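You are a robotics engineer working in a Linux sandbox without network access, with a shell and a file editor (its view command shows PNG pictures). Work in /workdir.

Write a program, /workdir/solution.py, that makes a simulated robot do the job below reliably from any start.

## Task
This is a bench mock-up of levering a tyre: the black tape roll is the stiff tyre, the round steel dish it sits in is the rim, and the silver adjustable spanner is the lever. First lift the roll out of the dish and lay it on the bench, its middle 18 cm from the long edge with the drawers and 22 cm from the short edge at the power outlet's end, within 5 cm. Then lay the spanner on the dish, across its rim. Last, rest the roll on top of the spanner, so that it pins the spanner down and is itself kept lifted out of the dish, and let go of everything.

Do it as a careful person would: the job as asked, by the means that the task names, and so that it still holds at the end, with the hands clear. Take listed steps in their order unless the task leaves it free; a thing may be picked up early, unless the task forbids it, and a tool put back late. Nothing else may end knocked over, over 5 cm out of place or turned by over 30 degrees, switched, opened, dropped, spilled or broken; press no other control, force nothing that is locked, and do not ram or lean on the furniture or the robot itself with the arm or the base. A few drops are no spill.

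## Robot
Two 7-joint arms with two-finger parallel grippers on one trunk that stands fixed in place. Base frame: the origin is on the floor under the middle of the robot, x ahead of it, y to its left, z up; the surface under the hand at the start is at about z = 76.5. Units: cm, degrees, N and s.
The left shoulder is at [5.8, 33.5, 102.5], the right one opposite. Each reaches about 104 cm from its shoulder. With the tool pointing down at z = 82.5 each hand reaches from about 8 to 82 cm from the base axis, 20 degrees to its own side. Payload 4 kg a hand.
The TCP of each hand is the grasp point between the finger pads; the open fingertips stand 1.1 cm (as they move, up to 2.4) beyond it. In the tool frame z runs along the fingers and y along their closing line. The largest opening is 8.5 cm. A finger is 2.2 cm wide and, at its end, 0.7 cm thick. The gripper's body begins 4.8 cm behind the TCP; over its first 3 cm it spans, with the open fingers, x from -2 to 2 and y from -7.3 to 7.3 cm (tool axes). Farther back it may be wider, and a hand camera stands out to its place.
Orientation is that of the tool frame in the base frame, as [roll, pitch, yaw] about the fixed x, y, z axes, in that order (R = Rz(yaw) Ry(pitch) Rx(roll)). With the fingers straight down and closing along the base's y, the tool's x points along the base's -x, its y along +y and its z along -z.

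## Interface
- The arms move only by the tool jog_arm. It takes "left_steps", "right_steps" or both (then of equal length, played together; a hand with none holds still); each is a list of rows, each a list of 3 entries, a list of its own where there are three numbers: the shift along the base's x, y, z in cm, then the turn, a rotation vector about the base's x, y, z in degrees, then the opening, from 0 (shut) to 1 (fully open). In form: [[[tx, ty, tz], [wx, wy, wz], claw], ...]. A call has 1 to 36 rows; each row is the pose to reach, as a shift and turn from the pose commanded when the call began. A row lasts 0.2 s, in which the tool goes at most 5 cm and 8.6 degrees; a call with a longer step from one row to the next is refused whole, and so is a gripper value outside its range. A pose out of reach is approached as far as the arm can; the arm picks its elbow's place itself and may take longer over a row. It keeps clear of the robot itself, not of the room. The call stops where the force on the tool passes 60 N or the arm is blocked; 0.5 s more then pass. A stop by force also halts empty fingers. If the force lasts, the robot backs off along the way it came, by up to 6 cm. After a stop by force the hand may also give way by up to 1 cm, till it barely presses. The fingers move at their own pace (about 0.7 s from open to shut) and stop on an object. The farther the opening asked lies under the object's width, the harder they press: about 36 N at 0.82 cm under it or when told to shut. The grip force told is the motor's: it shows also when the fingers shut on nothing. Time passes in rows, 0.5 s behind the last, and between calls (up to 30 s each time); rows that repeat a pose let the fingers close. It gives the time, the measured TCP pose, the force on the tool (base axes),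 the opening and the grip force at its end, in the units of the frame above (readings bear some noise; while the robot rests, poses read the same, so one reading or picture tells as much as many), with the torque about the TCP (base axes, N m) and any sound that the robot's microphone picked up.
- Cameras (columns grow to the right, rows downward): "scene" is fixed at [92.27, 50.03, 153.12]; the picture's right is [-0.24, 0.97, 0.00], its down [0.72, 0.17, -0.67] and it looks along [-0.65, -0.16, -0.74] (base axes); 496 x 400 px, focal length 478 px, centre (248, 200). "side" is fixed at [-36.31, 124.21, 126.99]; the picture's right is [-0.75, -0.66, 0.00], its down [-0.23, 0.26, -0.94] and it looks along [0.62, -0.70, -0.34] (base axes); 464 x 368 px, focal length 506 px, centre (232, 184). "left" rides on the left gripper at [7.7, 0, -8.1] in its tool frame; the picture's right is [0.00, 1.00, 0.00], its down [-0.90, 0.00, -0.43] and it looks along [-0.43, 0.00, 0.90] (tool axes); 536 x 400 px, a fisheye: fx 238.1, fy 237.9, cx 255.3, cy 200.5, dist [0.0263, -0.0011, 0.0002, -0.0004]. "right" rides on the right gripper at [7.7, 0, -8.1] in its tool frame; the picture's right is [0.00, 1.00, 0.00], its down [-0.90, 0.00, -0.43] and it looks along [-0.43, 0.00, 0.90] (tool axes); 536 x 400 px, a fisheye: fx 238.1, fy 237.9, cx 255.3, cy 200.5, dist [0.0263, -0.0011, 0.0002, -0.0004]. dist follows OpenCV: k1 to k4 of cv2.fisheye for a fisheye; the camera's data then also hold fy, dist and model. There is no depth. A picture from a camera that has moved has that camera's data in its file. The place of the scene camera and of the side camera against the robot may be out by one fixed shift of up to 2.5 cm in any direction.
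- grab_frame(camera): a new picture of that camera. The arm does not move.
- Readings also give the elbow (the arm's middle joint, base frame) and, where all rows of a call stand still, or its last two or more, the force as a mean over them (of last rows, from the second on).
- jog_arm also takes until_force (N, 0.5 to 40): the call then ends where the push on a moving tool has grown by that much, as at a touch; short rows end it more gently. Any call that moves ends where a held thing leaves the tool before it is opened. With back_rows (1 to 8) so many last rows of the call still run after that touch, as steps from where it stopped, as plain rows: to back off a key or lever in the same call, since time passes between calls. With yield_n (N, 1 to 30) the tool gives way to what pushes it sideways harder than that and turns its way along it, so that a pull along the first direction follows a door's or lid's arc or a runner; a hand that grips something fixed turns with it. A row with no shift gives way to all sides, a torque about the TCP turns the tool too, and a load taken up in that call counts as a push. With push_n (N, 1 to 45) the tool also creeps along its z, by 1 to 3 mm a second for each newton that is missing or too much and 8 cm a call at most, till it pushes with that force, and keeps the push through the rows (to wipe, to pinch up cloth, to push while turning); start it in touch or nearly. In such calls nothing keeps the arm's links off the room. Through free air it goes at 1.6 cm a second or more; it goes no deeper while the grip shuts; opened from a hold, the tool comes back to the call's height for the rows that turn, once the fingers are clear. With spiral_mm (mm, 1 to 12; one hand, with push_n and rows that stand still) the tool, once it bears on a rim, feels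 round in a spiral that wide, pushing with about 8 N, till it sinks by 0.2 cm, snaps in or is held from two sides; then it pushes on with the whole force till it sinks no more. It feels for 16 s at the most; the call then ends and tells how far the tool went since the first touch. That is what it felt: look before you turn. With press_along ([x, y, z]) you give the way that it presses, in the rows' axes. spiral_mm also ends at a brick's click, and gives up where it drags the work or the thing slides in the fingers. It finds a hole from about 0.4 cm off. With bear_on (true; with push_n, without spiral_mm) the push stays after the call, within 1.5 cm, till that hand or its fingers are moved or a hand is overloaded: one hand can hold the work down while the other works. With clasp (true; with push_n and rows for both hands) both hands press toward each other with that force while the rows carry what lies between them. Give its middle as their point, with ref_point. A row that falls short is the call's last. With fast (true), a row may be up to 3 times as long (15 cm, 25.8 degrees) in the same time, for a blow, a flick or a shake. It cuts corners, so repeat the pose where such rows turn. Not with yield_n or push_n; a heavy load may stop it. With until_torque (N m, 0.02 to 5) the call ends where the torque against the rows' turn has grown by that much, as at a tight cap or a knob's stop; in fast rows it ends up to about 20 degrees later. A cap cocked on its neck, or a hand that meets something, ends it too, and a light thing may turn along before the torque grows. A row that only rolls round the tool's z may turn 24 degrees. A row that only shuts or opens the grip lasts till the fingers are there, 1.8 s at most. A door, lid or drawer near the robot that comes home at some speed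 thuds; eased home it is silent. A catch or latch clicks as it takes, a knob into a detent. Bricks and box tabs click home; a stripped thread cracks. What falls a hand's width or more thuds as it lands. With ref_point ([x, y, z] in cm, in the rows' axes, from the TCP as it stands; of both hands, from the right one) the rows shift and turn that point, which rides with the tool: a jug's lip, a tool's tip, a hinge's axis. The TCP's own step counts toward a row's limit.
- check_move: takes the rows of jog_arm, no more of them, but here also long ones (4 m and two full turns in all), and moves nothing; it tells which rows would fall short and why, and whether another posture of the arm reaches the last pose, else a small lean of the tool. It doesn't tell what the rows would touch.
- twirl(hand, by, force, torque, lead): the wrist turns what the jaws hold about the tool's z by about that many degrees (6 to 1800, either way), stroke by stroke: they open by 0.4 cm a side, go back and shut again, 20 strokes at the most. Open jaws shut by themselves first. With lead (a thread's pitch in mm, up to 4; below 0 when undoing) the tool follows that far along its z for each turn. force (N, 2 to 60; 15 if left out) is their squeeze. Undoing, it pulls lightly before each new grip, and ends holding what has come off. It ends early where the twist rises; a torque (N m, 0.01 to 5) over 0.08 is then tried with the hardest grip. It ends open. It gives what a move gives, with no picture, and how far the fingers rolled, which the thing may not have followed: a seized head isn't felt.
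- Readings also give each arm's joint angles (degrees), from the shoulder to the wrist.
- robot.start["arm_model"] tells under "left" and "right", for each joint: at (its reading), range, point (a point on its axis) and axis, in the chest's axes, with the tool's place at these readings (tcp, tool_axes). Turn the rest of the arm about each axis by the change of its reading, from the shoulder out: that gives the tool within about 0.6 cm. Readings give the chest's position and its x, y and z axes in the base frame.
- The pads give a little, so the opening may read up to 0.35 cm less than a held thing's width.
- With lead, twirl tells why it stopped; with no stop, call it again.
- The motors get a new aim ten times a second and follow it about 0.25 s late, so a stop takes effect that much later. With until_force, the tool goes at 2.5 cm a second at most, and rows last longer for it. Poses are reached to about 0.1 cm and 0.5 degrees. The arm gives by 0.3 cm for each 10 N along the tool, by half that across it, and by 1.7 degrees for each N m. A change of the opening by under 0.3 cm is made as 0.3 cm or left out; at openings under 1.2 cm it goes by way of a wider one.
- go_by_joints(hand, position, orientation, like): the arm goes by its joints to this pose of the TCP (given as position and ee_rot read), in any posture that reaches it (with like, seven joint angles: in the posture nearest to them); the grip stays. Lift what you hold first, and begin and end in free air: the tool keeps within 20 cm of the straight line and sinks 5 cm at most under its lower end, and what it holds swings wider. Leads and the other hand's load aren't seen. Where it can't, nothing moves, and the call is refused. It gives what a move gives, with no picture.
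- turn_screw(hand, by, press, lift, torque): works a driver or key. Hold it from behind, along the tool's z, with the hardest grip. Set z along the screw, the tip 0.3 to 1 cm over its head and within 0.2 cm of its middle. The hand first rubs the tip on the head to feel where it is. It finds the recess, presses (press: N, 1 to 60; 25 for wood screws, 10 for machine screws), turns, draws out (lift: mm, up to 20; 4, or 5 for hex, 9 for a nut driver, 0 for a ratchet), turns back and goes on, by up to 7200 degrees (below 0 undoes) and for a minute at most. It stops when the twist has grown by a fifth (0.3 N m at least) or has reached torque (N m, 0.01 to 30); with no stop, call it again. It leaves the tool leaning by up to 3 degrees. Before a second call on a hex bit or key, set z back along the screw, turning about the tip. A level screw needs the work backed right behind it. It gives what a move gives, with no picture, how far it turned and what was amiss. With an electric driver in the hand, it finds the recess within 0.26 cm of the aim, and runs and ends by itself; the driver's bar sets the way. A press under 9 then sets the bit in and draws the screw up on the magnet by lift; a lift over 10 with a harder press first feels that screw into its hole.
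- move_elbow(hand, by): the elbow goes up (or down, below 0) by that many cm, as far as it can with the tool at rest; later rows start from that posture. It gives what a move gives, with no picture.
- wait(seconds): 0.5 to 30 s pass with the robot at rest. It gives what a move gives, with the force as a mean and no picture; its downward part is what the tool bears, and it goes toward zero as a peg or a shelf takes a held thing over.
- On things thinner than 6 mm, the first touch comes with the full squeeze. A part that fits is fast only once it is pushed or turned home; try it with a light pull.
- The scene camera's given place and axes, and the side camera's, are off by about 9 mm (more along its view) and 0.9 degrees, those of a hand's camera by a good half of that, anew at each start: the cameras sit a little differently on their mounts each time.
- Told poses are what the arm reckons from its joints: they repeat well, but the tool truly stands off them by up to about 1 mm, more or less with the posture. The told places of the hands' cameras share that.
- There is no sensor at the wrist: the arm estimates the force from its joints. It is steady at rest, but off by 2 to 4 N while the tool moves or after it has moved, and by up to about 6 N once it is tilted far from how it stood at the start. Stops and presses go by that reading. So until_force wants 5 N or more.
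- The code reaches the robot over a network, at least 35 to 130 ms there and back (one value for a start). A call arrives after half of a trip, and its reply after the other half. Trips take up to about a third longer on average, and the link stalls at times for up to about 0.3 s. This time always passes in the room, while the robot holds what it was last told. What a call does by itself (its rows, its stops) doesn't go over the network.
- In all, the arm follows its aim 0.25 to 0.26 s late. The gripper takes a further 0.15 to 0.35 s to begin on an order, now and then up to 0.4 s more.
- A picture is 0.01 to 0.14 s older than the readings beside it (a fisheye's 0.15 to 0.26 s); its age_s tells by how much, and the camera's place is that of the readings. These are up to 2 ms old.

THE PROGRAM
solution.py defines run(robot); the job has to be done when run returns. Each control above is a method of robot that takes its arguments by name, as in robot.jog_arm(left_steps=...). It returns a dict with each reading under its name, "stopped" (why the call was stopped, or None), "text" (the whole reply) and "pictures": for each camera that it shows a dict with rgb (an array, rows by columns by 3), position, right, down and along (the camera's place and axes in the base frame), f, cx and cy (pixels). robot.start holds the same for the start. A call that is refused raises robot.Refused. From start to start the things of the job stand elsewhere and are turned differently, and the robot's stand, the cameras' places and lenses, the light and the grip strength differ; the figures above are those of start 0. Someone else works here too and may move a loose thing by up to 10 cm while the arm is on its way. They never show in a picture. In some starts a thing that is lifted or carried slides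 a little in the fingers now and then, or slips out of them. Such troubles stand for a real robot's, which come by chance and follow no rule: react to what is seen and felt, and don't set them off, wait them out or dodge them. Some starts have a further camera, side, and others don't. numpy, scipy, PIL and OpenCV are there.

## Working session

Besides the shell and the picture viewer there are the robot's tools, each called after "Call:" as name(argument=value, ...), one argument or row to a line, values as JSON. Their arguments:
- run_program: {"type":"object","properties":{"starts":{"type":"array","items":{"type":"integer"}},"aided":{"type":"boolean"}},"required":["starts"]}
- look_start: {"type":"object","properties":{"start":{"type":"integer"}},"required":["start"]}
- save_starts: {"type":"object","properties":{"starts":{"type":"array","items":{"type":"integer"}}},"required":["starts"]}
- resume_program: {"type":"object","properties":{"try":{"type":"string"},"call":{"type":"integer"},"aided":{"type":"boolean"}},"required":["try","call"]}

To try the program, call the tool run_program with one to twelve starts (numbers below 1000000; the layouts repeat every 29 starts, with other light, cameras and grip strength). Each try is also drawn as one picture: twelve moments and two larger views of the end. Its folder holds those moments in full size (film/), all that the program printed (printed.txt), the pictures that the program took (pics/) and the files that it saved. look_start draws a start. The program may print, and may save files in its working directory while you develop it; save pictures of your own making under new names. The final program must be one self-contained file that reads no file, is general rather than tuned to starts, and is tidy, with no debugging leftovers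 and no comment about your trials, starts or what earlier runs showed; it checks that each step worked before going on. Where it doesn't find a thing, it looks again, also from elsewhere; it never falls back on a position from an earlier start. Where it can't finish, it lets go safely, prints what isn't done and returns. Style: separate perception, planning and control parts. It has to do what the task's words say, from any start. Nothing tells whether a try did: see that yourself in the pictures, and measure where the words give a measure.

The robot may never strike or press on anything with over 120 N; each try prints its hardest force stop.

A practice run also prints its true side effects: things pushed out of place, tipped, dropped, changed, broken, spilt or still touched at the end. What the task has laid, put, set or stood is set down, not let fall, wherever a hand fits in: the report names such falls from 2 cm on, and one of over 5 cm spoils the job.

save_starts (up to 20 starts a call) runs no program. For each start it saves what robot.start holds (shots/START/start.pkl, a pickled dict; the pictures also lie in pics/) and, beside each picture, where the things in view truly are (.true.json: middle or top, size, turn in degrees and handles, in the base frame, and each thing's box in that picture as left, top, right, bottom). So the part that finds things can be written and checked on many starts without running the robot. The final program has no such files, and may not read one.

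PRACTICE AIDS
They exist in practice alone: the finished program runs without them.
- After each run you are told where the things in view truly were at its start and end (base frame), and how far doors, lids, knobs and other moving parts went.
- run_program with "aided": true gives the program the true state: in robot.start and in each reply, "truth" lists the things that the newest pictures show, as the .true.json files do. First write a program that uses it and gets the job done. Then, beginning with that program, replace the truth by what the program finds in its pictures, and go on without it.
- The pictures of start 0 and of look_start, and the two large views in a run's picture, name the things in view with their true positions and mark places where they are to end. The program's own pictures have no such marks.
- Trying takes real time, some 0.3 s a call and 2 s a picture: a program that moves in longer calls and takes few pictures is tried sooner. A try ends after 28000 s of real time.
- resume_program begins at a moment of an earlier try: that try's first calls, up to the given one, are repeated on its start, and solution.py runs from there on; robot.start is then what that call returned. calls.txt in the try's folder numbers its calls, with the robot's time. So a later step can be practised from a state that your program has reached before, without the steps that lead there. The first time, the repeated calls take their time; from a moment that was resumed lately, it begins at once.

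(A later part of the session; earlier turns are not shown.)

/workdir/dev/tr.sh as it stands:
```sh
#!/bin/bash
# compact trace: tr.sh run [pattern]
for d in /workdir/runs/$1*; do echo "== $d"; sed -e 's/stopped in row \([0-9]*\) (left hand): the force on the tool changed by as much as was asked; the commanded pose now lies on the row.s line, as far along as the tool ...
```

```bash
cd /workdir; ls runs | tail -14; dev/tr.sh 023_*13 | head -120
```

```text
022_start8
022_start9
023_start1
023_start10
023_start11
023_start13
023_start14
023_start16
023_start2
023_start4
023_start5
023_start6
023_start8
023_start9
== /workdir/runs/023_start13
t21 locate roll <[65.83 -4.28 77.9 ] y0.0 l0.0 s0.82> TRUE [65.1, -4.2, 79.1] y-135.0 t0 pic 2
survey [ 0.32 0.52 0.24 -0.36 -0.02 -0. ] <[65.11 -4.21 77.9 ] y0.0 l0.0 s0.73> corner <[ 19.39 -20.33 76.5 ] y-135.2 l0.0 s0.69> rest [ 47.68 -17.59 76.5 ]
t56 locate roll <[65.11 -4.22 77.9 ] y0.0 l0.0 s0.86> TRUE [65.1, -4.2, 79.1] y-135.0 t0 pic 9
t58 locate dish <[65.11 -4.21 76.5 ] y0.0 l0.0 s0.81> TRUE [65.1, -4.2, 78.6] y-135.0 t0 pic 10
t59 locate roll <[65.09 -4.21 77.9 ] y0.0 l0.0 s0.82> TRUE [65.1, -4.2, 79.1] y-135.0 t0 pic 11
grip <[63. -7.49 80.98] [-32. 1. -0.]> o3.0 True local [-2.09 -3.28 3.08] skew -32.50
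still roll True <[65.1 -4.21 77.9 ] y0.0 l0.0 s0.85> <[65.1 -4.21 77.9 ] y0.0 l0.0 s0.85> TRUE [65.1, -4.2, 79.1] y-135.0 t0 pic 12
shut 1.68 19.80 [ 0.02 -0.06 -0. ]
still roll True <[65.51 -3.71 77.9 ] y0.0 l0.0 s0.78> <[65.51 -3.71 77.9 ] y0.0 l0.0 s0.78> TRUE [65.5, -3.7, 79.1] y-135.0 t0 pic 13
held <[65.57 -3.65 81.95] y-0.2 l0.5 s0.76> w 1.68 TRUE [65.5, -3.7, 83.2] y-135.0 t0 pic 14
held <[ 47.69 -17.62 77.57] y-18.0 l1.5 s0.84> w 1.64 TRUE [47.6, -17.6, 78.8] y-155.0 t2 pic 15
STOP touch row 14 <[ 44.12 -20.52 79.79] [-50. 0. 0.]> 1.64
lower <[ 44.11 -20.54 79.79] [-50. -0. 0.]> [0.01 0.02 0. ] 1.20 1.60 2.40 w 1.64
t110 locate roll <[ 47.7 -17.6 76.5] y0.0 l0.0 s0.74> TRUE [47.6, -17.6, 77.7] y-155.0 t0 pic 16
t115 locate spanner <[75.66 28.73 76.5 ] y-158.6 l0.0 s0.74> TRUE [75.6, 28.8, 77.3] y-159.0 t0 pic 18
t120 locate dish <[65.13 -4.12 76.5 ] y0.0 l0.0 s0.79> TRUE [65.1, -4.2, 78.6] y-134.0 t0 pic 19
t123 locate spanner <[75.65 28.73 76.5 ] y-158.7 l0.0 s0.78> TRUE [75.6, 28.8, 77.3] y-159.0 t0 pic 20
grip <[75.35 28.62 79.11] [21. 10. -0.]> o3.9 True local [0.32 0. 2.61] skew 0.00
still spanner True <[75.57 28.64 76.5 ] y-158.5 l0.0 s0.78> <[75.56 28.64 76.5 ] y-158.5 l0.0 s0.79> TRUE [75.6, 28.8, 77.3] y-159.0 t0 pic 21
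shut 2.11 19.60 [0. 0.05 0.07]
still spanner True <[75.68 28.64 76.5 ] y-158.5 l0.0 s0.67> <[75.68 28.64 76.5 ] y-158.5 l0.0 s0.71> TRUE [75.6, 28.8, 77.3] y-159.0 t0 pic 22
STOP stopped in row 6 (left hand): the held thing left the tool; the commanded pose is now the measured one <[75.39 28.56 83.26] [21. 10. -0.]> 0.00
LET GO
t153 locate roll <[ 47.72 -17.59 76.5 ] y0.0 l0.0 s0.74> TRUE [47.6, -17.6, 77.7] y-155.0 t0 pic 23
t158 locate spanner <[75.58 28.93 76.5 ] y-159.1 l0.0 s0.76> TRUE [75.5, 29.0, 77.3] y-159.0 t0 pic 24
t163 locate dish <[65.13 -4.11 76.5 ] y0.0 l0.0 s0.77> TRUE [65.1, -4.2, 78.6] y-134.0 t0 pic 25
t166 locate spanner <[75.56 28.93 76.5 ] y-159.1 l0.0 s0.78> TRUE [75.5, 29.0, 77.3] y-159.0 t0 pic 26
grip <[75.26 28.81 79.11] [21. 10. -0.]> o3.9 True local [0.32 0. 2.61] skew 0.00
still spanner True <[75.5 28.81 76.5 ] y-159.0 l0.0 s0.77> <[75.49 28.81 76.5 ] y-159.0 l0.0 s0.80> TRUE [75.5, 29.0, 77.3] y-159.0 t0 pic 27
shut 2.11 19.60 [-0. 0.03 0.01]
still spanner True <[75.51 28.82 76.5 ] y-158.9 l0.0 s0.70> <[75.53 28.82 76.5 ] y-158.9 l0.0 s0.71> TRUE [75.5, 29.0, 77.3] y-159.0 t0 pic 28
STOP stopped in row 5 (left hand): the held thing left the tool; the commanded pose is now the measured one <[75.25 28.75 82.75] [21. 10. 0.]> 0.00
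LET GO
t196 locate roll <[ 47.69 -17.57 76.5 ] y0.0 l0.0 s0.74> TRUE [47.6, -17.6, 77.7] y-155.0 t0 pic 29
t201 locate spanner <[75.57 29.1 76.5 ] y-157.4 l0.0 s0.76> TRUE [75.5, 29.1, 77.3] y-157.0 t0 pic 30
t206 locate dish <[65.13 -4.14 76.5 ] y0.0 l0.0 s0.80> TRUE [65.1, -4.2, 78.6] y-134.0 t0 pic 31
t209 locate spanner <[75.6 29.07 76.5 ] y-157.4 l0.0 s0.80> TRUE [75.5, 29.1, 77.3] y-157.0 t0 pic 32
grip <[75.3 28.94 79.11] [23. 10. -0.]> o3.9 True local [ 0.32 -0. 2.61] skew 0.00
still spanner True <[75.52 29.01 76.5 ] y-157.3 l0.0 s0.82> <[75.52 29.01 76.5 ] y-157.3 l0.0 s0.84> TRUE [75.5, 29.1, 77.3] y-157.0 t0 pic 33
shut 2.11 19.80 [-0.04 0.01 -0.02]
still spanner True <[75.58 28.97 76.5 ] y-157.3 l0.0 s0.69> <[75.56 28.96 76.5 ] y-157.3 l0.0 s0.72> TRUE [75.5, 29.1, 77.3] y-158.0 t0 pic 34
STOP stopped in row 5 (left hand): the held thing left the tool; the commanded pose is now the measured one <[75.26 28.95 82.96] [22. 10. -0.]> 0.00
LET GO
t238 locate roll <[ 47.72 -17.59 76.5 ] y0.0 l0.0 s0.74> TRUE [47.6, -17.6, 77.7] y-155.0 t0 pic 35
t243 locate spanner <[75.81 29.05 76.5 ] y-155.4 l0.0 s0.77> TRUE [75.7, 29.1, 77.3] y-155.0 t0 pic 36
t248 locate dish <[65.12 -4.1 76.5 ] y0.0 l0.0 s0.77> TRUE [65.1, -4.2, 78.6] y-134.0 t0 pic 37
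t251 locate spanner <[75.79 29.05 76.5 ] y-155.4 l0.0 s0.78> TRUE [75.7, 29.1, 77.3] y-155.0 t0 pic 38
grip <[75.5 28.92 79.11] [25. 10. -0.]> o3.9 True local [ 0.32 -0. 2.61] skew 0.00
still spanner True <[75.76 28.98 76.5 ] y-155.3 l0.0 s0.83> <[75.77 28.98 76.5 ] y-155.3 l0.0 s0.82> TRUE [75.7, 29.1, 77.3] y-155.0 t0 pic 39
shut 2.11 19.80 [0.05 0.02 0. ]
still spanner True <[75.79 28.92 76.5 ] y-155.2 l0.0 s0.69> <[75.79 28.92 76.5 ] y-155.2 l0.0 s0.73> TRUE [75.7, 29.1, 77.3] y-155.0 t0 pic 40
held <[75.76 28.94 81.9 ] y-155.2 l0.4 s0.68> w 2.11 TRUE [75.7, 29.1, 82.7] y-155.0 t0 pic 41
held <[65.66 -4.48 81.98] y148.8 l22.4 s0.48> w 2.11 TRUE [65.7, -4.3, 82.1] y148.0 t29 pic 42
still dish False <[64.95 -3.86 76.5 ] y0.0 l0.0 s0.09> <[ 64.93 -11.66 76.5 ] y0.0 l0.0 s0.67> TRUE [65.0, -11.6, 78.6] y-117.0 t0 pic 42
LET GO
t297 locate roll <[ 47.69 -17.57 76.5 ] y0.0 l0.0 s0.75> TRUE [47.6, -17.6, 77.7] y-155.0 t0 pic 43
t302 locate spanner <[76.23 29.37 76.5 ] y-156.0 l0.0 s0.77> TRUE [76.1, 29.4, 77.3] y-156.0 t0 pic 44
t308 locate dish <[ 65.11 -11.49 76.5 ] y0.0 l0.0 s0.79> TRUE [65.0, -11.6, 78.6] y-117.0 t0 pic 46
t312 locate spanner <[76.2 29.36 76.5 ] y-155.9 l0.0 s0.79> TRUE [76.1, 29.4, 77.3] y-156.0 t0 pic 47
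grip <[75.75 29.16 79.18] [24. 18. -0.]> o3.9 True local [0.5 0. 2.68] skew 0.00
still spanner True <[76.15 29.34 76.5 ] y-155.8 l0.0 s0.84> <[76.15 29.34 76.5 ] y-155.8 l0.0 s0.86> TRUE [76.1, 29.4, 77.3] y-156.0 t0 pic 48
shut 2.09 19.30 [ 0.03 -0.04 0.04]
still spanner True <[76.17 29.23 76.5 ] y-156.1 l0.0 s0.77> <[76.17 29.23 76.5 ] y-156.1 l0.0 s0.77> TRUE [76.2, 29.4, 77.3] y-156.0 t0 pic 49
held <[76.09 29.28 81.89] y-156.0 l0.1 s0.71> w 2.09 TRUE [76.1, 29.4, 82.7] y-156.0 t0 pic 50
held <[ 65.93 -11.9 82.02] y141.7 l15.1 s0.72> w 2.09 TRUE [65.8, -11.8, 82.5] y142.0 t18 pic 51
still dish False <[ 65.12 -11.87 76.5 ] y0.0 l0.0 s0.06> <[ 65.82 -17.26 76.5 ] y0.0 l0.0 s0.76> TRUE [65.8, -17.2, 78.6] y-93.0 t0 pic 51
LET GO
t363 locate roll <[ 47.69 -17.58 76.5 ] y0.0 l0.0 s0.74> TRUE [47.6, -17.6, 77.7] y-155.0 t0 pic 52
t368 locate spanner <[76.39 29.63 76.5 ] y-156.8 l0.0 s0.79> TRUE [76.3, 29.7, 77.3] y-157.0 t0 pic 53
t374 locate dish <[ 65.88 -17.15 76.5 ] y0.0 l0.0 s0.80> TRUE [65.8, -17.2, 78.6] y-93.0 t0 pic 55
t378 locate spanner <[76.41 29.64 76.5 ] y-156.8 l0.0 s0.79> TRUE [76.3, 29.7, 77.3] y-157.0 t0 pic 56
grip <[75.79 29.37 79.2 ] [23. 26. -0.]> o3.9 True local [ 0.68 -0. 2.7 ] skew 0.00
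still spanner True <[76.38 29.61 76.5 ] y-156.6 l0.0 s0.80> <[76.38 29.61 76.5 ] y-156.6 l0.0 s0.80> TRUE [76.3, 29.7, 77.3] y-157.0 t0 pic 57
shut 2.09 19.90 [-0.02 -0.02 0.03]
still spanner True <[76.4 29.54 76.5 ] y-156.7 l0.0 s0.75> <[76.41 29.54 76.5 ] y-156.7 l0.0 s0.76> TRUE [76.4, 29.7, 77.3] y-157.0 t0 pic 58
held <[76.54 29.58 81.94] y-156.5 l1.1 s0.72> w 2.09 TRUE [76.4, 29.7, 82.6] y-157.0 t2 pic 59
held <[ 66.33 -17.44 81.88] y140.1 l0.7 s0.66> w 2.09 TRUE [66.3, -17.3, 82.6] y140.0 t1 pic 60
still dish True <[ 65.85 -17.19 76.5 ] y0.0 l0.0 s0.72> <[ 65.85 -17.19 76.5 ] y0.0 l0.0 s0.72> TRUE [65.8, -17.2, 78.6] y-93.0 t0 pic 60
STOP touch row 8 <[ 65.67 -16.86 83.64] [-40. 26. 0.]> 2.09
lower <[ 65.67 -16.93 83.43] [-40. 26. 0.]> [0. 0.07 0.21] 1.60 -1.10 0.40 w 2.09
t421 locate roll <[ 47.71 -17.59 76.5 ] y0.0 l0.0 s0.74> TRUE [47.6, -17.6, 77.7] y-155.0 t0 pic 61
t425 locate spanner <[ 66.33 -17.33 80.7 ] y139.6 l0.0 s0.78> TRUE [66.3, -17.3, 81.4] y140.0 t0 pic 62
t430 locate roll <[ 47.7 -17.61 76.5 ] y0.0 l0.0 s0.74> TRUE [47.6, -17.6, 77.7] y-155.0 t0 pic 63
grip <[ 43.76 -20.08 79.51] [-51. 26. -0.]> o4.0 True local [-3.94 -2.48 3.01] skew -50.70
still roll True <[ 47.7 -17.59 76.5 ] y0.0 l0.0 s0.71> <[ 47.7 -17.59 76.5 ] y0.0 l0.0 s0.72> TRUE [47.6, -17.6, 77.7] y-155.0 t0 pic 64
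shut 1.83 19.80 [-0.03 -0.02 0.04]
still roll True <[ 47.65 -17.69 76.5 ] y0.0 l0.0 s0.81> <[ 47.65 -17.69 76.5 ] y0.0 l0.0 s0.81> TRUE [47.6, -17.7, 77.7] y-155.0 t0 pic 65
held <[ 47.62 -17.69 83.55] y0.0 l0.5 s0.89> w 1.83 TRUE [47.6, -17.7, 84.8] y-155.0 t0 pic 66
held <[ 65.94 -17.04 83.08] y9.8 l3.1 s0.83> w 1.83 TRUE [65.9, -17.1, 84.3] y-145.0 t3 pic 67
still spanner True <[ 66.29 -17.29 80.7 ] y139.5 l0.0 s0.50> <[ 71.65 -27.16 80.7 ] y39.2 l0.0 s0.28 M> TRUE [66.3, -17.3, 81.4] y140.0 t0 pic 67
STOP touch row 12 <[ 62.67 -20.12 84.93] [-41. 23. -0.]> 1.83
lower <[ 62.64 -20.12 84.94] [-41. 23. -1.]> [ 0.03 -0. -0.01] 1.00 2.00 2.40 w 1.83
t466 locate roll <[ 66.03 -17.01 81.78] y-0.1 l2.1 s0.79> TRUE [66.0, -17.0, 83.0] y-146.0 t3 pic 68
t468 locate spanner <[ 66.32 -17.36 80.7 ] y139.6 l0.0 s0.77> TRUE [66.3, -17.3, 81.4] y140.0 t0 pic 69
end t 470.70 3
```

```bash
cd /workdir; dev/tr.sh 022_*13 'grip|shut|held|STOP|LET|FORCED|lower|end'; dev/tr.sh 023_*14 'grip|shut|held|STOP|LET|FORCED|lower|end|dish'; dev/tr.sh 023_*16 'grip|shut|held|STOP|LET|FORCED|lower|end'; cat dev/plans.py
```

```text
== /workdir/runs/022_start13
grip <[62.98 -7.48 81. ] [-32. 2. -0.]> o3.0 True local [-2.14 -3.28 3.1 ] skew -32.48
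shut 1.68 19.80 [ 0.04 -0.03 -0.01]
held <[65.56 -3.66 81.89] y-0.0 l0.2 s0.73> w 1.68 TRUE [65.5, -3.7, 83.1] y-136.0 t0 pic 14
held <[ 47.71 -17.6 77.81] y-18.2 l0.5 s0.82> w 1.68 TRUE [47.6, -17.6, 79.1] y-154.0 t0 pic 15
STOP touch row 10 <[ 44.09 -20.53 79.64] [-50. 2. -1.]> 1.68
lower <[ 44.03 -20.51 79.62] [-50. 2. -0.]> [ 0.06 -0.02 0.02] 0.90 1.10 0.20 w 1.68
grip <[75.5 28.65 79.02] [21. 4. -0.]> o3.9 True local [0.19 0. 2.52] skew 0.00
shut 2.11 19.50 [ 0.04 -0.03 0.03]
held <[75.66 28.58 81.93] y-158.3 l1.1 s0.73> w 2.11 TRUE [75.6, 28.7, 82.7] y-159.0 t0 pic 23
held <[65.65 -4.27 81.9 ] y147.6 l6.5 s0.73> w 2.11 TRUE [65.6, -4.2, 82.5] y148.0 t8 pic 24
STOP touch row 10 <[64.68 -4.56 83.3 ] [-128. -1. 0.]> 2.11
lower <[64.74 -4.5 83.26] [-128. -1. 0.]> [-0.06 -0.06 0.04] -1.40 2.00 1.30 w 2.11
grip <[ 51.21 -14.62 79.32] [-51. 3. -0.]> o4.0 True local [3.53 2.98 2.82] skew -50.71
shut 1.81 20.20 [-0.01 -0.05 0.07]
held <[ 47.81 -17.64 83.37] y0.1 l0.1 s0.81> w 1.81 TRUE [47.8, -17.7, 84.6] y-152.0 t0 pic 31
held <[65.18 -4.19 83.05] y102.6 l2.9 s0.74> w 1.81 TRUE [65.1, -4.2, 84.3] y-49.0 t3 pic 32
STOP touch row 12 <[61.21 -1.38 84.75] [51. 6. -0.]> 1.81
lower <[61.24 -1.39 84.72] [51. 6. -0.]> [-0.03 0.01 0.03] 1.10 1.90 0.20 w 1.81
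end t 242.60 3
== /workdir/runs/023_start14
t53 locate dish <[72.05 -4.3 76.5 ] y0.0 l0.0 s0.78> TRUE [72.1, -4.2, 78.6] y-135.0 t0 pic 9
grip <[69.15 -6.91 81.12] [-45. 10. -0.]> o3.0 True local [-2.95 -2.6 3.22] skew -44.70
shut 1.95 39.00 [ 0.01 0.01 -0.06]
held <[72.62 -3.89 81.96] y0.1 l3.2 s0.64> w 1.95 TRUE [72.6, -3.8, 83.3] y-136.0 t3 pic 13
held <[ 54.72 -17.75 77.93] y-2.2 l0.5 s0.73> w 1.95 TRUE [54.8, -17.8, 79.2] y-139.0 t1 pic 14
STOP touch row 13 <[ 51.2 -20.79 79.64] [-46. 7. -0.]> 1.95
lower <[ 51.19 -20.76 79.72] [-47. 7. -0.]> [ 0.01 -0.03 -0.08] -0.20 -0.50 0.50 w 1.95
t114 locate dish <[72.08 -4.28 76.5 ] y0.0 l0.0 s0.62> TRUE [72.1, -4.2, 78.6] y-135.0 t0 pic 18
grip <[82.91 11.87 79.11] [41. 40. -0.]> o4.7 False local [-0.75 0.28 2.61] skew -18.00
grip <[87.92 18.52 79.06] [38. 44. 0.]> o4.7 False local [-0.84 0.3 2.56] skew -18.00
shut 2.12 38.90 [0.06 0.03 0.1 ]
grip <[88.13 19.17 79.19] [15. 28. -0.]> o3.9 True local [-0.52 0. 2.69] skew 0.00
shut 2.08 38.50 [ 0.03 0.01 -0. ]
held <[88.56 19.29 81.87] y15.3 l0.4 s0.73> w 2.08 TRUE [88.7, 19.3, 82.7] y16.0 t0 pic 27
STOP stopped in row 6 (left hand): the held thing left the tool; the commanded pose is now the measured one <[83.41 12.79 84.64] [ 3. 28. 0.]> 0.00
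LET GO
t227 locate dish <[72.07 -4.29 76.5 ] y0.0 l0.0 s0.62> TRUE [72.1, -4.2, 78.6] y-135.0 t0 pic 30
grip <[84.87 15.11 79.19] [-1. 22. -0.]> o3.9 True local [-0.39 0. 2.69] skew 0.00
shut 2.08 38.90 [0.01 0.05 0.08]
held <[85.14 15.02 81.92] y-1.1 l0.2 s0.65> w 2.08 TRUE [85.2, 15.0, 82.7] y-1.0 t0 pic 34
FORCED DROP 3 2 7 <[75.54 2.03 84.73] [-21. 22. -0.]> 0.00
LET GO
t280 locate dish <[72.1 -4.24 76.5 ] y0.0 l0.0 s0.61> TRUE [72.1, -4.2, 78.6] y-135.0 t0 pic 38
grip <[73.04 5.66 79.18] [-74. 32. -0.]> o7.4 False local [-4.38 0.53 2.68] skew -48.00
STOP stopped in row 1 (left hand): the held thing left the tool; the commanded pose is now the measured one <[73.32 5.68 80. ] [-74. 32. 1.]> 0.00
shut 0.00 29.10 [0.22 0.03 0.82]
grip <[74.19 5.35 79.11] [-81. 40. -0.]> o7.4 False local [-3.7 0.67 2.61] skew -48.00
STOP touch row 8 <[74.26 5.34 81.1 ] [-82. 40. -0.]> 7.43
LET GO
t350 locate dish <[71.99 -4.3 76.5 ] y0.0 l0.0 s0.61> TRUE [72.0, -4.3, 78.6] y-136.0 t0 pic 45
grip <[71.23 6.5 79.19] [-33. 22. -0.]> o3.1 False local [-6.79 -0. 2.69] skew 0.00
shut 2.25 38.50 [-0.02 0.04 -0. ]
grip <[69.87 6.19 79.19] [-33. 22. -0.]> o3.1 False local [-2.79 -0. 2.69] skew 0.00
shut 2.16 38.40 [0.03 0.06 0.02]
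grip <[67.2 6.8 79.19] [-33. 22. -0.]> o3.9 True local [-0.39 0. 2.69] skew 0.00
shut 2.08 38.40 [0.04 0.04 0.01]
held <[67.47 6.52 81.97] y-32.6 l2.0 s0.64> w 2.08 TRUE [67.6, 6.5, 82.7] y-32.0 t1 pic 55
STOP stopped in row 5 (left hand): the held thing left the tool; the commanded pose is now the measured one <[69.68 0.51 84.65] [-32. 23. 0.]> 0.00
LET GO
t465 locate dish <[66.94 -4.85 76.5 ] y0.0 l0.0 s0.64> TRUE [67.0, -4.8, 78.6] y-97.0 t0 pic 60
grip <[70.64 6.42 79.15] [-22. 14. -0.]> o3.9 True local [-0.21 0. 2.65] skew 0.00
shut 2.12 38.70 [-0.06 -0.01 0.01]
held <[70.79 6.26 81.92] y-21.9 l0.6 s0.64 M> w 2.12 TRUE [70.9, 6.4, 82.4] y-21.0 t177 pic 64
held <[66.54 -4.57 81.95] y-32.1 l0.3 s0.72 M> w 2.12 TRUE [66.7, -4.5, 82.4] y-31.0 t178 pic 65
still dish True <[66.94 -4.81 76.5 ] y0.0 l0.0 s0.74> <[66.94 -4.81 76.5 ] y0.0 l0.0 s0.74> TRUE [67.0, -4.8, 78.6] y-97.0 t0 pic 65
STOP touch row 14 <[66.39 -4.43 83.32] [-31. 14. 0.]> 2.12
lower <[66.37 -4.42 83.36] [-31. 13. 0.]> [ 0.02 -0.01 -0.04] 0.30 1.30 -1.70 w 2.12
grip <[ 51.12 -20.84 79.46] [-46. 14. -0.]> o4.0 True local [-3.56 -2.96 2.96] skew -46.43
shut 1.95 39.00 [ 0.01 0.03 -0.02]
held <[ 54.72 -18.01 83.4 ] y0.2 l4.6 s0.70> w 1.95 TRUE [54.7, -17.9, 84.7] y-140.0 t4 pic 71
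held <[67. -4.99 83.09] y14.1 l3.3 s0.67> w 1.95 TRUE [67.0, -4.9, 84.4] y-127.0 t3 pic 72
STOP touch row 13 <[64.29 -8.61 84.82] [-32. 13. -1.]> 1.95
lower <[64.22 -8.57 84.89] [-32. 12. -1.]> [ 0.07 -0.04 -0.07] 0.10 1.70 -0.70 w 1.95
end t 554.10 3
== /workdir/runs/023_start16
grip <[72.35 -0.45 81.11] [-5. 9. -0.]> o3.0 True local [0.12 3.91 3.21] skew -4.78
shut 1.89 42.90 [-0.01 0.07 -0.01]
held <[72.43 -4.96 81.86] y0.1 l0.6 s0.75> w 1.89 TRUE [72.2, -4.9, 83.1] y-133.0 t0 pic 13
held <[ 54.69 -17.74 77.71] y-42.1 l3.3 s0.71> w 1.77 TRUE [54.4, -17.6, 78.9] y-179.0 t4 pic 14
STOP touch row 12 <[ 57.55 -14.44 79.77] [-47. 6. -0.]> 1.77
lower <[ 57.56 -14.45 79.81] [-47. 6. 0.]> [-0.01 0.01 -0.04] 0.50 0.40 0.30 w 1.77
grip <[92.62 28.35 79.08] [-40. 42. -0.]> o4.4 False local [1.02 0.2 2.58] skew 12.00
shut 2.07 42.80 [0.04 0.03 0.17]
grip <[92.66 27.97 79.17] [-19. 34. -0.]> o3.9 True local [0.86 0. 2.67] skew 0.00
shut 2.07 42.40 [-0.03 -0. 0.09]
held <[93.52 27.72 81.88] y161.0 l0.5 s0.66> w 2.07 TRUE [93.4, 27.8, 82.6] y161.0 t0 pic 25
STOP stopped in row 23 (left hand): the held thing left the tool; the commanded pose is now the measured one <[74.69 -0.08 84.76] [-29. 34. -0.]> 0.00
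LET GO
grip <[78.65 5.03 79.19] [-60. 22. -0.]> o4.1 False local [ 0.55 -0.17 2.69] skew -21.00
shut 2.07 42.80 [ 0.04 -0.06 0.24]
grip <[78.77 5.11 79.2 ] [-69. 24. -0.]> o3.9 True local [ 0.63 -0. 2.7 ] skew 0.00
shut 2.07 42.70 [-0. -0.04 0.1 ]
held <[79.2 4.62 81.89] y110.9 l0.1 s0.69 M> w 2.07 TRUE [78.9, 4.7, 82.3] y111.0 t177 pic 35
FORCED DROP 3 2 2.50 <[73.44 -2.54 84.78] [-38. 24. 0.]> 0.00
LET GO
grip <[73.63 -2.5 83.04] [-37. 22. -0.]> o3.9 True local [ 0.59 -0. 2.34] skew -0.00
shut 2.13 42.70 [-0.02 0.05 0.05]
held <[74.18 -2.95 82.64] y141.2 l1.5 s0.66 M> w 2.13 TRUE [73.9, -2.9, 83.1] y142.0 t177 pic 42
held <[72.66 -4.79 81.98] y149.9 l1.0 s0.61 M> w 2.13 TRUE [72.3, -4.7, 82.4] y150.0 t179 pic 43
STOP touch row 12 <[71.88 -4.34 83.01] [-30. 24. -0.]> 2.13
lower <[71.89 -4.34 83.06] [-30. 24. -0.]> [-0.01 0. -0.05] 2.50 -0.40 1.30 w 2.13
grip <[ 57.4 -14.31 79.5 ] [-47. 21. -0.]> o4.0 True local [3.04 3.51 3. ] skew -46.72
shut 1.92 43.30 [ 0.04 -0.02 0.05]
held <[ 54.66 -17.88 83.48] y0.1 l0.6 s0.69> w 1.92 TRUE [54.5, -17.7, 84.7] y-177.0 t0 pic 49
held <[72.13 -4.38 83.15] y16.8 l2.9 s0.68> w 1.92 TRUE [72.0, -4.3, 84.3] y-160.0 t3 pic 50
STOP touch row 11 <[73.81 -0.23 84.98] [-30. 18. -0.]> 1.92
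lower <[73.87 -0.22 84.92] [-30. 18. 0.]> [-0.06 -0.01 0.06] 0.50 1.40 2.10 w 1.92
end t 396.10 3

PLANS = {(48.0, 26.0, 106.0): [(1, 1, 1.5)], (48.0, 26.0, 105.0): [(1, 2, 19)], (49.0, 40.0, 99.0): [(1, 2, 16)], (49.0, 23.0, 107.0): [(1, 2, 13)], (49.0, 24.0, 103.0): [(1, 2, 10.5)], (50.0, 22.0, 105.0): [(2, 2, 3)], (51.0, 56.0, 98.0): [(2, 2, 5.5)], (46.0, 30.0, 109.0): [(2, 2, 7.5)], (50.0, 22.0, 101.0): [(2, 2, 15)], (49.0, 23.0, 104.0): [(3, 2, 12)], (53.0, 25.0, 101.0): [(3, 2, 7)], (43.0, 17.0, 109.0): [(3, 2, 2.5)]}
```

```bash
cd /workdir; for r in 019 020 021 022 023; do dev/tr.sh $r 'left the tool|FORCED' | grep -B1 -E 'left the|FORCED' | grep -v '^--' | sed 's/; the commanded pose is now the measured one//'; done; ls runs/023_start13 runs/023_start13/film; cat runs/023_start13/calls.txt | sed -n 55,80p | cut -c1-200
```

```text
== /workdir/runs/023_start1
FORCED DROP 1 1 1.50 <[69.92 -0.46 83.66] [-35. 5. 0.]> 0.00
== /workdir/runs/023_start10
FORCED DROP 2 2 7.50 <[71.21 6.1 84.64] [-6. 16. -0.]> 0.00
== /workdir/runs/023_start11
FORCED DROP 2 2 15 <[74.13 13.32 84.59] [-32. 12. -0.]> 0.00
== /workdir/runs/023_start13
STOP stopped in row 6 (left hand): the held thing left the tool <[75.39 28.56 83.26] [21. 10. -0.]> 0.00
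STOP stopped in row 5 (left hand): the held thing left the tool <[75.25 28.75 82.75] [21. 10. 0.]> 0.00
STOP stopped in row 5 (left hand): the held thing left the tool <[75.26 28.95 82.96] [22. 10. -0.]> 0.00
== /workdir/runs/023_start14
STOP stopped in row 6 (left hand): the held thing left the tool <[83.41 12.79 84.64] [ 3. 28. 0.]> 0.00
FORCED DROP 3 2 7 <[75.54 2.03 84.73] [-21. 22. -0.]> 0.00
STOP stopped in row 1 (left hand): the held thing left the tool <[73.32 5.68 80. ] [-74. 32. 1.]> 0.00
STOP stopped in row 5 (left hand): the held thing left the tool <[69.68 0.51 84.65] [-32. 23. 0.]> 0.00
== /workdir/runs/023_start16
STOP stopped in row 23 (left hand): the held thing left the tool <[74.69 -0.08 84.76] [-29. 34. -0.]> 0.00
FORCED DROP 3 2 2.50 <[73.44 -2.54 84.78] [-38. 24. 0.]> 0.00
== /workdir/runs/023_start2
FORCED DROP 1 2 19 <[68.72 1.6 85.04] [-25. 3. -0.]> 0.00
== /workdir/runs/023_start4
FORCED DROP 1 2 16 <[69.59 3.78 85.1 ] [-17. 4. 0.]> 0.00
== /workdir/runs/023_start5
FORCED DROP 1 2 13 <[58. -9.74 85.09] [-42. 2. -0.]> 0.00
== /workdir/runs/023_start6
FORCED DROP 1 2 10.50 <[58.87 -0.49 85.13] [-37. 0. -0.]> 1.96
== /workdir/runs/023_start8
FORCED DROP 2 2 3 <[68.33 2.53 84.59] [-13. 11. -0.]> 0.00
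STOP stopped in row 2 (left hand): the held thing left the tool <[77.01 3.96 80. ] [28. 20. -0.]> 0.00
== /workdir/runs/023_start9
FORCED DROP 2 2 5.50 <[38.62 45.35 84.43] [33. -0. 0.]> 0.00
runs/023_start13:
calls.txt
film
film.png
log.pkl
pics
printed.txt
solution.py
trace.txt

runs/023_start13/film:
00_0s.png
01_26s.png
02_55s.png
03_78s.png
04_102s.png
05_127s.png
06_157s.png
07_196s.png
08_250s.png
09_318s.png
10_399s.png
11_471s.png
55 108.1 s jog_arm
56 109.9 s jog_arm
57 110.0 s grab_frame
58 110.8 s grab_frame
59 114.0 s go_by_joints
60 115.1 s jog_arm
61 115.2 s grab_frame
62 118.6 s go_by_joints
63 119.8 s jog_arm
64 119.8 s grab_frame
65 122.1 s go_by_joints
66 123.3 s jog_arm
67 123.4 s grab_frame
68 126.5 s jog_arm
69 128.7 s go_by_joints
70 132.2 s jog_arm
71 132.3 s grab_frame
72 137.2 s jog_arm
73 138.9 s jog_arm
74 139.0 s grab_frame
75 142.5 s jog_arm
76 144.1 s jog_arm
77 145.8 s jog_arm
78 147.1 s jog_arm
79 149.9 s go_by_joints
80 151.1 s jog_armsed: can't read /workdir/runs/019_start3/trace.txt: No such file or directory
sed: can't read /workdir/runs/020_start3/trace.txt: No such file or directory
```

```bash
cd /workdir; dev/tr.sh 023_start8 | cut -c1-200 | sed -n 14,60p; cat runs/023_start8/printed.txt | tail -30
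```

```text
lower <[ 47.64 -17.25 79.59] [-47. 2. 0.]> [ 0.06 -0.01 -0. ] -0.70 -0.30 2.00 w 1.89
t109 locate roll <[ 51.09 -14.08 76.5 ] y0.0 l0.0 s0.73> TRUE [51.1, -14.1, 77.7] y-144.0 t0 pic 15
t114 locate spanner <[66.9 16.38 76.5 ] y-129.6 l0.0 s0.86> TRUE [66.9, 16.4, 77.3] y-129.0 t0 pic 17
t118 locate dish <[68.66 -0.48 76.5 ] y0.0 l0.0 s0.75> TRUE [68.7, -0.5, 78.6] y-135.0 t0 pic 18
t121 locate spanner <[66.93 16.38 76.5 ] y-129.6 l0.0 s0.85> TRUE [66.9, 16.4, 77.3] y-129.0 t0 pic 19
grip <[66.69 16.1 79.13] [50. 12. -0.]> o3.9 True local [ 0.36 -0. 2.63] skew 0.00
still spanner True <[66.83 16.32 76.5 ] y-129.6 l0.0 s0.88> <[66.71 16.42 76.5 ] y-128.3 l0.0 s0.86> TRUE [66.9, 16.4, 77.3] y-129.0 t0 pic 20
shut 2.12 19.60 [-0.03 -0.04 0.01]
still spanner True <[66.84 16.27 76.5 ] y-129.8 l0.0 s0.80> <[66.84 16.28 76.5 ] y-129.8 l0.0 s0.83> TRUE [66.9, 16.4, 77.3] y-129.0 t0 pic 21
held <[66.97 16.4 81.95] y-130.2 l1.2 s0.80> w 2.12 TRUE [66.9, 16.4, 82.7] y-130.0 t3 pic 22
FORCED DROP 2 2 3 <[68.33 2.53 84.59] [-13. 11. -0.]> 0.00
LET GO
t161 locate roll <[ 51.06 -14.07 76.5 ] y0.0 l0.0 s0.74> TRUE [51.1, -14.1, 77.7] y-144.0 t0 pic 23
t168 locate spanner <[69.45 4.77 76.5 ] y173.4 l0.0 s0.72> TRUE [69.5, 5.0, 77.3] y175.0 t0 pic 25
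t172 locate dish <[70.16 -4.57 76.5 ] y0.0 l0.0 s0.76> TRUE [70.2, -4.6, 78.6] y-120.0 t0 pic 27
t174 locate spanner <[69.42 4.78 76.5 ] y173.3 l0.0 s0.72> TRUE [69.5, 5.0, 77.3] y175.0 t0 pic 28
grip <[76.87 3.66 79.19] [26. 20. -0.]> o5.8 False local [-7.53 0.24 2.69] skew 33.00
still spanner True <[69.47 5.01 76.5 ] y174.1 l0.0 s0.72> <[70.02 4.95 76.5 ] y174.1 l0.0 s0.62 M> TRUE [69.5, 5.0, 77.3] y175.0 t0 pic 29
STOP stopped in row 2 (left hand): the held thing left the tool; the commanded pose is now the measured one <[77.01 3.96 80. ] [28. 20. -0.]> 0.00
shut 0.00 15.40 [ 0.09 -0.04 0.81]
t209 locate spanner <[69.63 2.75 76.5 ] y-175.1 l0.0 s0.66> TRUE [69.7, 2.9, 77.3] y-174.0 t0 pic 30
LET GO
t214 locate roll <[ 51.08 -14.06 76.5 ] y0.0 l0.0 s0.73> TRUE [51.1, -14.1, 77.7] y-144.0 t0 pic 31
t220 locate spanner <[69.68 2.87 76.5 ] y-174.3 l0.0 s0.66> TRUE [69.7, 2.9, 77.3] y-174.0 t0 pic 32
t223 locate dish <[70.15 -4.55 76.5 ] y0.0 l0.0 s0.72> TRUE [70.2, -4.6, 78.6] y-120.0 t0 pic 33
t224 locate spanner <[69.67 2.85 76.5 ] y-174.3 l0.0 s0.65> TRUE [69.7, 2.9, 77.3] y-174.0 t0 pic 34
LET GO
t230 locate roll <[ 51.09 -14.07 76.5 ] y0.0 l0.0 s0.74> TRUE [51.1, -14.1, 77.7] y-144.0 t0 pic 35
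t234 locate spanner <[69.65 2.88 76.5 ] y-174.3 l0.0 s0.64> TRUE [69.7, 2.9, 77.3] y-174.0 t0 pic 36
t237 locate dish <[70.17 -4.56 76.5 ] y0.0 l0.0 s0.73> TRUE [70.2, -4.6, 78.6] y-120.0 t0 pic 37
t238 locate spanner <[69.63 2.88 76.5 ] y-174.4 l0.0 s0.66> TRUE [69.7, 2.9, 77.3] y-174.0 t0 pic 38
LET GO
t244 locate roll <[ 51.1 -14.06 76.5 ] y0.0 l0.0 s0.73> TRUE [51.1, -14.1, 77.7] y-144.0 t0 pic 39
t248 locate spanner <[69.65 2.87 76.5 ] y-174.3 l0.0 s0.64> TRUE [69.7, 2.9, 77.3] y-174.0 t0 pic 40
t250 locate dish <[70.14 -4.59 76.5 ] y0.0 l0.0 s0.74> TRUE [70.2, -4.6, 78.6] y-120.0 t0 pic 41
t252 locate spanner <[69.66 2.88 76.5 ] y-174.3 l0.0 s0.64> TRUE [69.7, 2.9, 77.3] y-174.0 t0 pic 42
LET GO
t259 locate roll <[ 51.09 -14.09 76.5 ] y0.0 l0.0 s0.74> TRUE [51.1, -14.1, 77.7] y-144.0 t0 pic 43
t263 locate spanner <[69.65 2.88 76.5 ] y-174.4 l0.0 s0.66> TRUE [69.7, 2.9, 77.3] y-174.0 t0 pic 44
t266 locate dish <[70.17 -4.56 76.5 ] y0.0 l0.0 s0.74> TRUE [70.2, -4.6, 78.6] y-120.0 t0 pic 45
t268 locate spanner <[69.65 2.84 76.5 ] y-174.3 l0.0 s0.65> TRUE [69.7, 2.9, 77.3] y-174.0 t0 pic 46
LET GO
t273 locate roll <[ 51.1 -14.08 76.5 ] y0.0 l0.0 s0.72> TRUE [51.1, -14.1, 77.7] y-144.0 t0 pic 47
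t277 locate spanner <[69.67 2.88 76.5 ] y-174.3 l0.0 s0.64> TRUE [69.7, 2.9, 77.3] y-174.0 t0 pic 48
t280 locate dish <[70.15 -4.53 76.5 ] y0.0 l0.0 s0.74> TRUE [70.2, -4.6, 78.6] y-120.0 t0 pic 49
t282 locate spanner <[69.66 2.88 76.5 ] y-174.3 l0.0 s0.65> TRUE [69.7, 2.9, 77.3] y-174.0 t0 pic 50
LET GO
Setback: the fingers lost what they held.
Setback: there is no way to reach the spanner.
Setback: there is no way to reach the spanner.
Setback: there is no way to reach the spanner.
Setback: there is no way to reach the spanner.
Setback: there is no way to reach the spanner.
Setback: there is no way to reach the spanner.
Setback: there is no way to reach the spanner.
Setback: there is no way to reach the spanner.
Setback: there is no way to reach the spanner.
Setback: there is no way to reach the spanner.
Setback: there is no way to reach the spanner.
Setback: there is no way to reach the spanner.
Setback: there is no way to reach the spanner.
Setback: there is no way to reach the spanner.
Not done: lay the spanner across the dish; rest the roll on the spanner.
```

```bash
cd /workdir; for s in 14 16; do dev/tr.sh 022_*t$s 'grip|shut|held|STOP|LET|FORCED|lower|end' | cut -c1-150; done; echo; for r in 021 022 023; do for d in runs/${r}_*; do echo -n "$(basename $d): "; grep -E '^shut' $d/trace.txt | head -1 | awk '{printf "F=%s ", $3}'; grep -E '^held' $d/trace.txt | sed -e 's/.* t\([0-9]*\) pic.*/\1/' | tr '\n' ' '; echo; done; done
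```

```text
== /workdir/runs/022_start14
grip <[72.15 -0.36 81.11] [-5. 9. -0.]> o3.0 True local [0.06 3.96 3.21] skew -4.71
shut 1.81 39.00 [ 0.01 0.11 -0.06]
held <[71.88 -4.93 81.9 ] y0.0 l0.7 s0.71> w 1.81 TRUE [72.0, -4.9, 83.2] y-135.0 t0 pic 13
held <[ 54.78 -17.8 77.75] y-42.1 l5.3 s0.71> w 1.68 TRUE [54.7, -17.8, 79.0] y179.0 t5 pic 14
STOP touch row 12 <[ 57.98 -14.63 79.76] [-47. 4. 0.]> 1.68
lower <[ 57.92 -14.54 79.86] [-47. 4. 0.]> [ 0.06 -0.09 -0.1 ] -0.10 0.60 2.10 w 1.68
grip <[82.87 11.92 79.11] [41. 40. -0.]> o4.7 False local [-0.75 0.28 2.61] skew -18.00
shut 2.12 39.10 [ 0.06 -0.09 0.13]
grip <[83.05 12.41 79.19] [17. 22. -0.]> o3.9 True local [-0.39 -0. 2.69] skew 0.00
shut 2.08 39.00 [0.01 0.04 0.03]
held <[83.45 12.52 81.81] y16.7 l1.4 s0.69> w 2.08 TRUE [83.6, 12.5, 82.7] y17.0 t0 pic 24
held <[71.67 -4.17 81.95] y-30.0 l1.0 s0.66> w 2.08 TRUE [71.7, -4.3, 82.8] y-29.0 t1 pic 25
STOP touch row 13 <[71.29 -3.9 83.37] [-30. 21. -0.]> 2.08
lower <[71.27 -3.88 83.54] [-30. 21. 0.]> [ 0.02 -0.02 -0.17] 0.70 1.20 -2.30 w 2.08
grip <[ 57.83 -14.52 79.47] [-46. 15. -0.]> o4.0 True local [3.12 3.42 2.97] skew -46.45
shut 1.81 39.10 [-0.01 -0.03 -0.03]
held <[ 54.7 -17.79 83.42] y0.0 l0.5 s0.71> w 1.81 TRUE [54.8, -17.8, 84.7] y180.0 t0 pic 32
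held <[72.01 -4.56 83.13] y16.3 l3.0 s0.64> w 1.81 TRUE [72.1, -4.6, 84.4] y-164.0 t3 pic 33
STOP touch row 13 <[74.08 -0.34 84.77] [-31. 18. 0.]> 1.81
lower <[74.02 -0.34 84.86] [-31. 18. 1.]> [ 0.06 0. -0.09] 0.00 0.90 -1.00 w 1.81
end t 249.70 3
== /workdir/runs/022_start16
grip <[69.33 -6.93 81.12] [-45. 10. -0.]> o3.0 True local [-2.92 -2.62 3.22] skew -44.74
shut 1.95 43.10 [-0.07 -0.08 0.04]
held <[72.9 -3.89 81.83] y0.0 l0.7 s0.75> w 1.95 TRUE [72.8, -3.8, 83.1] y-138.0 t0 pic 13
held <[ 54.74 -17.82 77.78] y-1.9 l3.3 s0.76> w 1.92 TRUE [54.5, -17.6, 79.1] y-141.0 t4 pic 14
STOP touch row 13 <[ 50.95 -20.62 79.82] [-47. 7. -0.]> 1.92
lower <[ 50.95 -20.61 79.84] [-47. 7. -0.]> [ 0. -0.01 -0.02] 0.00 -0.40 0.90 w 1.92
grip <[92.57 28.38 79.08] [-40. 42. -0.]> o4.4 False local [1.02 0.2 2.58] skew 12.00
shut 2.07 42.20 [0.03 0.03 0.15]
grip <[92.72 27.94 79.17] [-20. 34. -0.]> o3.9 True local [ 0.86 -0. 2.67] skew -0.00
shut 2.07 42.40 [-0.03 -0.01 0.11]
held <[93.51 27.71 81.82] y160.5 l1.3 s0.66> w 2.07 TRUE [93.4, 27.8, 82.6] y160.0 t0 pic 25
held <[72.77 -4.5 82.02] y149.8 l0.4 s0.58> w 2.07 TRUE [72.7, -4.3, 82.8] y150.0 t1 pic 26
STOP touch row 13 <[72.13 -4.04 83.38] [-30. 33. -0.]> 2.07
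lower <[72.11 -4.03 83.49] [-30. 33. -0.]> [ 0.02 -0.01 -0.11] 1.60 -0.80 1.10 w 2.07
grip <[ 57.61 -14.23 79.47] [-47. 15. -0.]> o4.0 True local [3.13 3.42 2.97] skew -46.55
shut 2.01 43.40 [ 0.06 -0.01 0.05]
held <[ 54.74 -17.78 83.23] y-0.0 l0.7 s0.75> w 2.01 TRUE [54.6, -17.7, 84.4] y-139.0 t0 pic 33
held <[72.4 -4.2 83.3] y15.6 l3.2 s0.71> w 2.01 TRUE [72.3, -4.2, 84.5] y-124.0 t3 pic 34
STOP touch row 13 <[74.4 -0.13 84.86] [-31. 12. -0.]> 2.01
lower <[74.37 -0.13 84.9 ] [-31. 13. 0.]> [ 0.03 0. -0.04] 0.60 0.10 0.30 w 2.01
end t 262.20 3

021_start0: F=35.70 0 0 0 1 0 3 
021_start17: F=35.60 1 1 1 5 0 3 
021_start24: F=23.80 0 1 0 1 0 3 
021_start3: F=21.60 0 0 0 0 0 3 
022_start1: F=30.60 0 1 1 0 0 3 
022_start10: F=39.10 0 1 0 3 0 3 
022_start11: F=24.00 0 0 0 1 0 3 
022_start13: F=19.80 0 0 0 8 0 3 
022_start14: F=39.00 0 5 0 1 0 3 
022_start16: F=43.10 0 4 0 1 0 3 
022_start2: F=37.00 0 0 0 0 0 3 
022_start4: F=21.40 0 2 0 0 3 3 0 4 0 3 
022_start5: F=22.90 0 1 0 1 0 3 
022_start6: F=40.60 0 1 1 1 0 3 
022_start8: F=20.50 0 0 3 3 0 3 
022_start9: F=38.60 0 0 0 1 0 3 
023_start1: F=30.30 0 1 0 0 0 3 
023_start10: F=38.70 0 0 1 177 178 0 3 
023_start11: F=24.40 0 0 0 0 0 0 2 
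023_start13: F=19.80 0 2 0 29 0 18 2 1 0 3 
023_start14: F=39.00 3 1 0 0 1 177 178 4 3 
023_start16: F=42.90 0 4 0 177 177 179 0 3 
023_start2: F=37.30 0 1 0 0 1 0 2 
023_start4: F=22.10 0 34 0 0 5 0 4 
023_start5: F=22.80 0 31 3 0 5 0 3 
023_start6: F=40.90 0 5 1 1 1 3 
023_start8: F=19.70 0 0 3 
023_start9: F=39.60 0 1 0 2 2 0 3 
```

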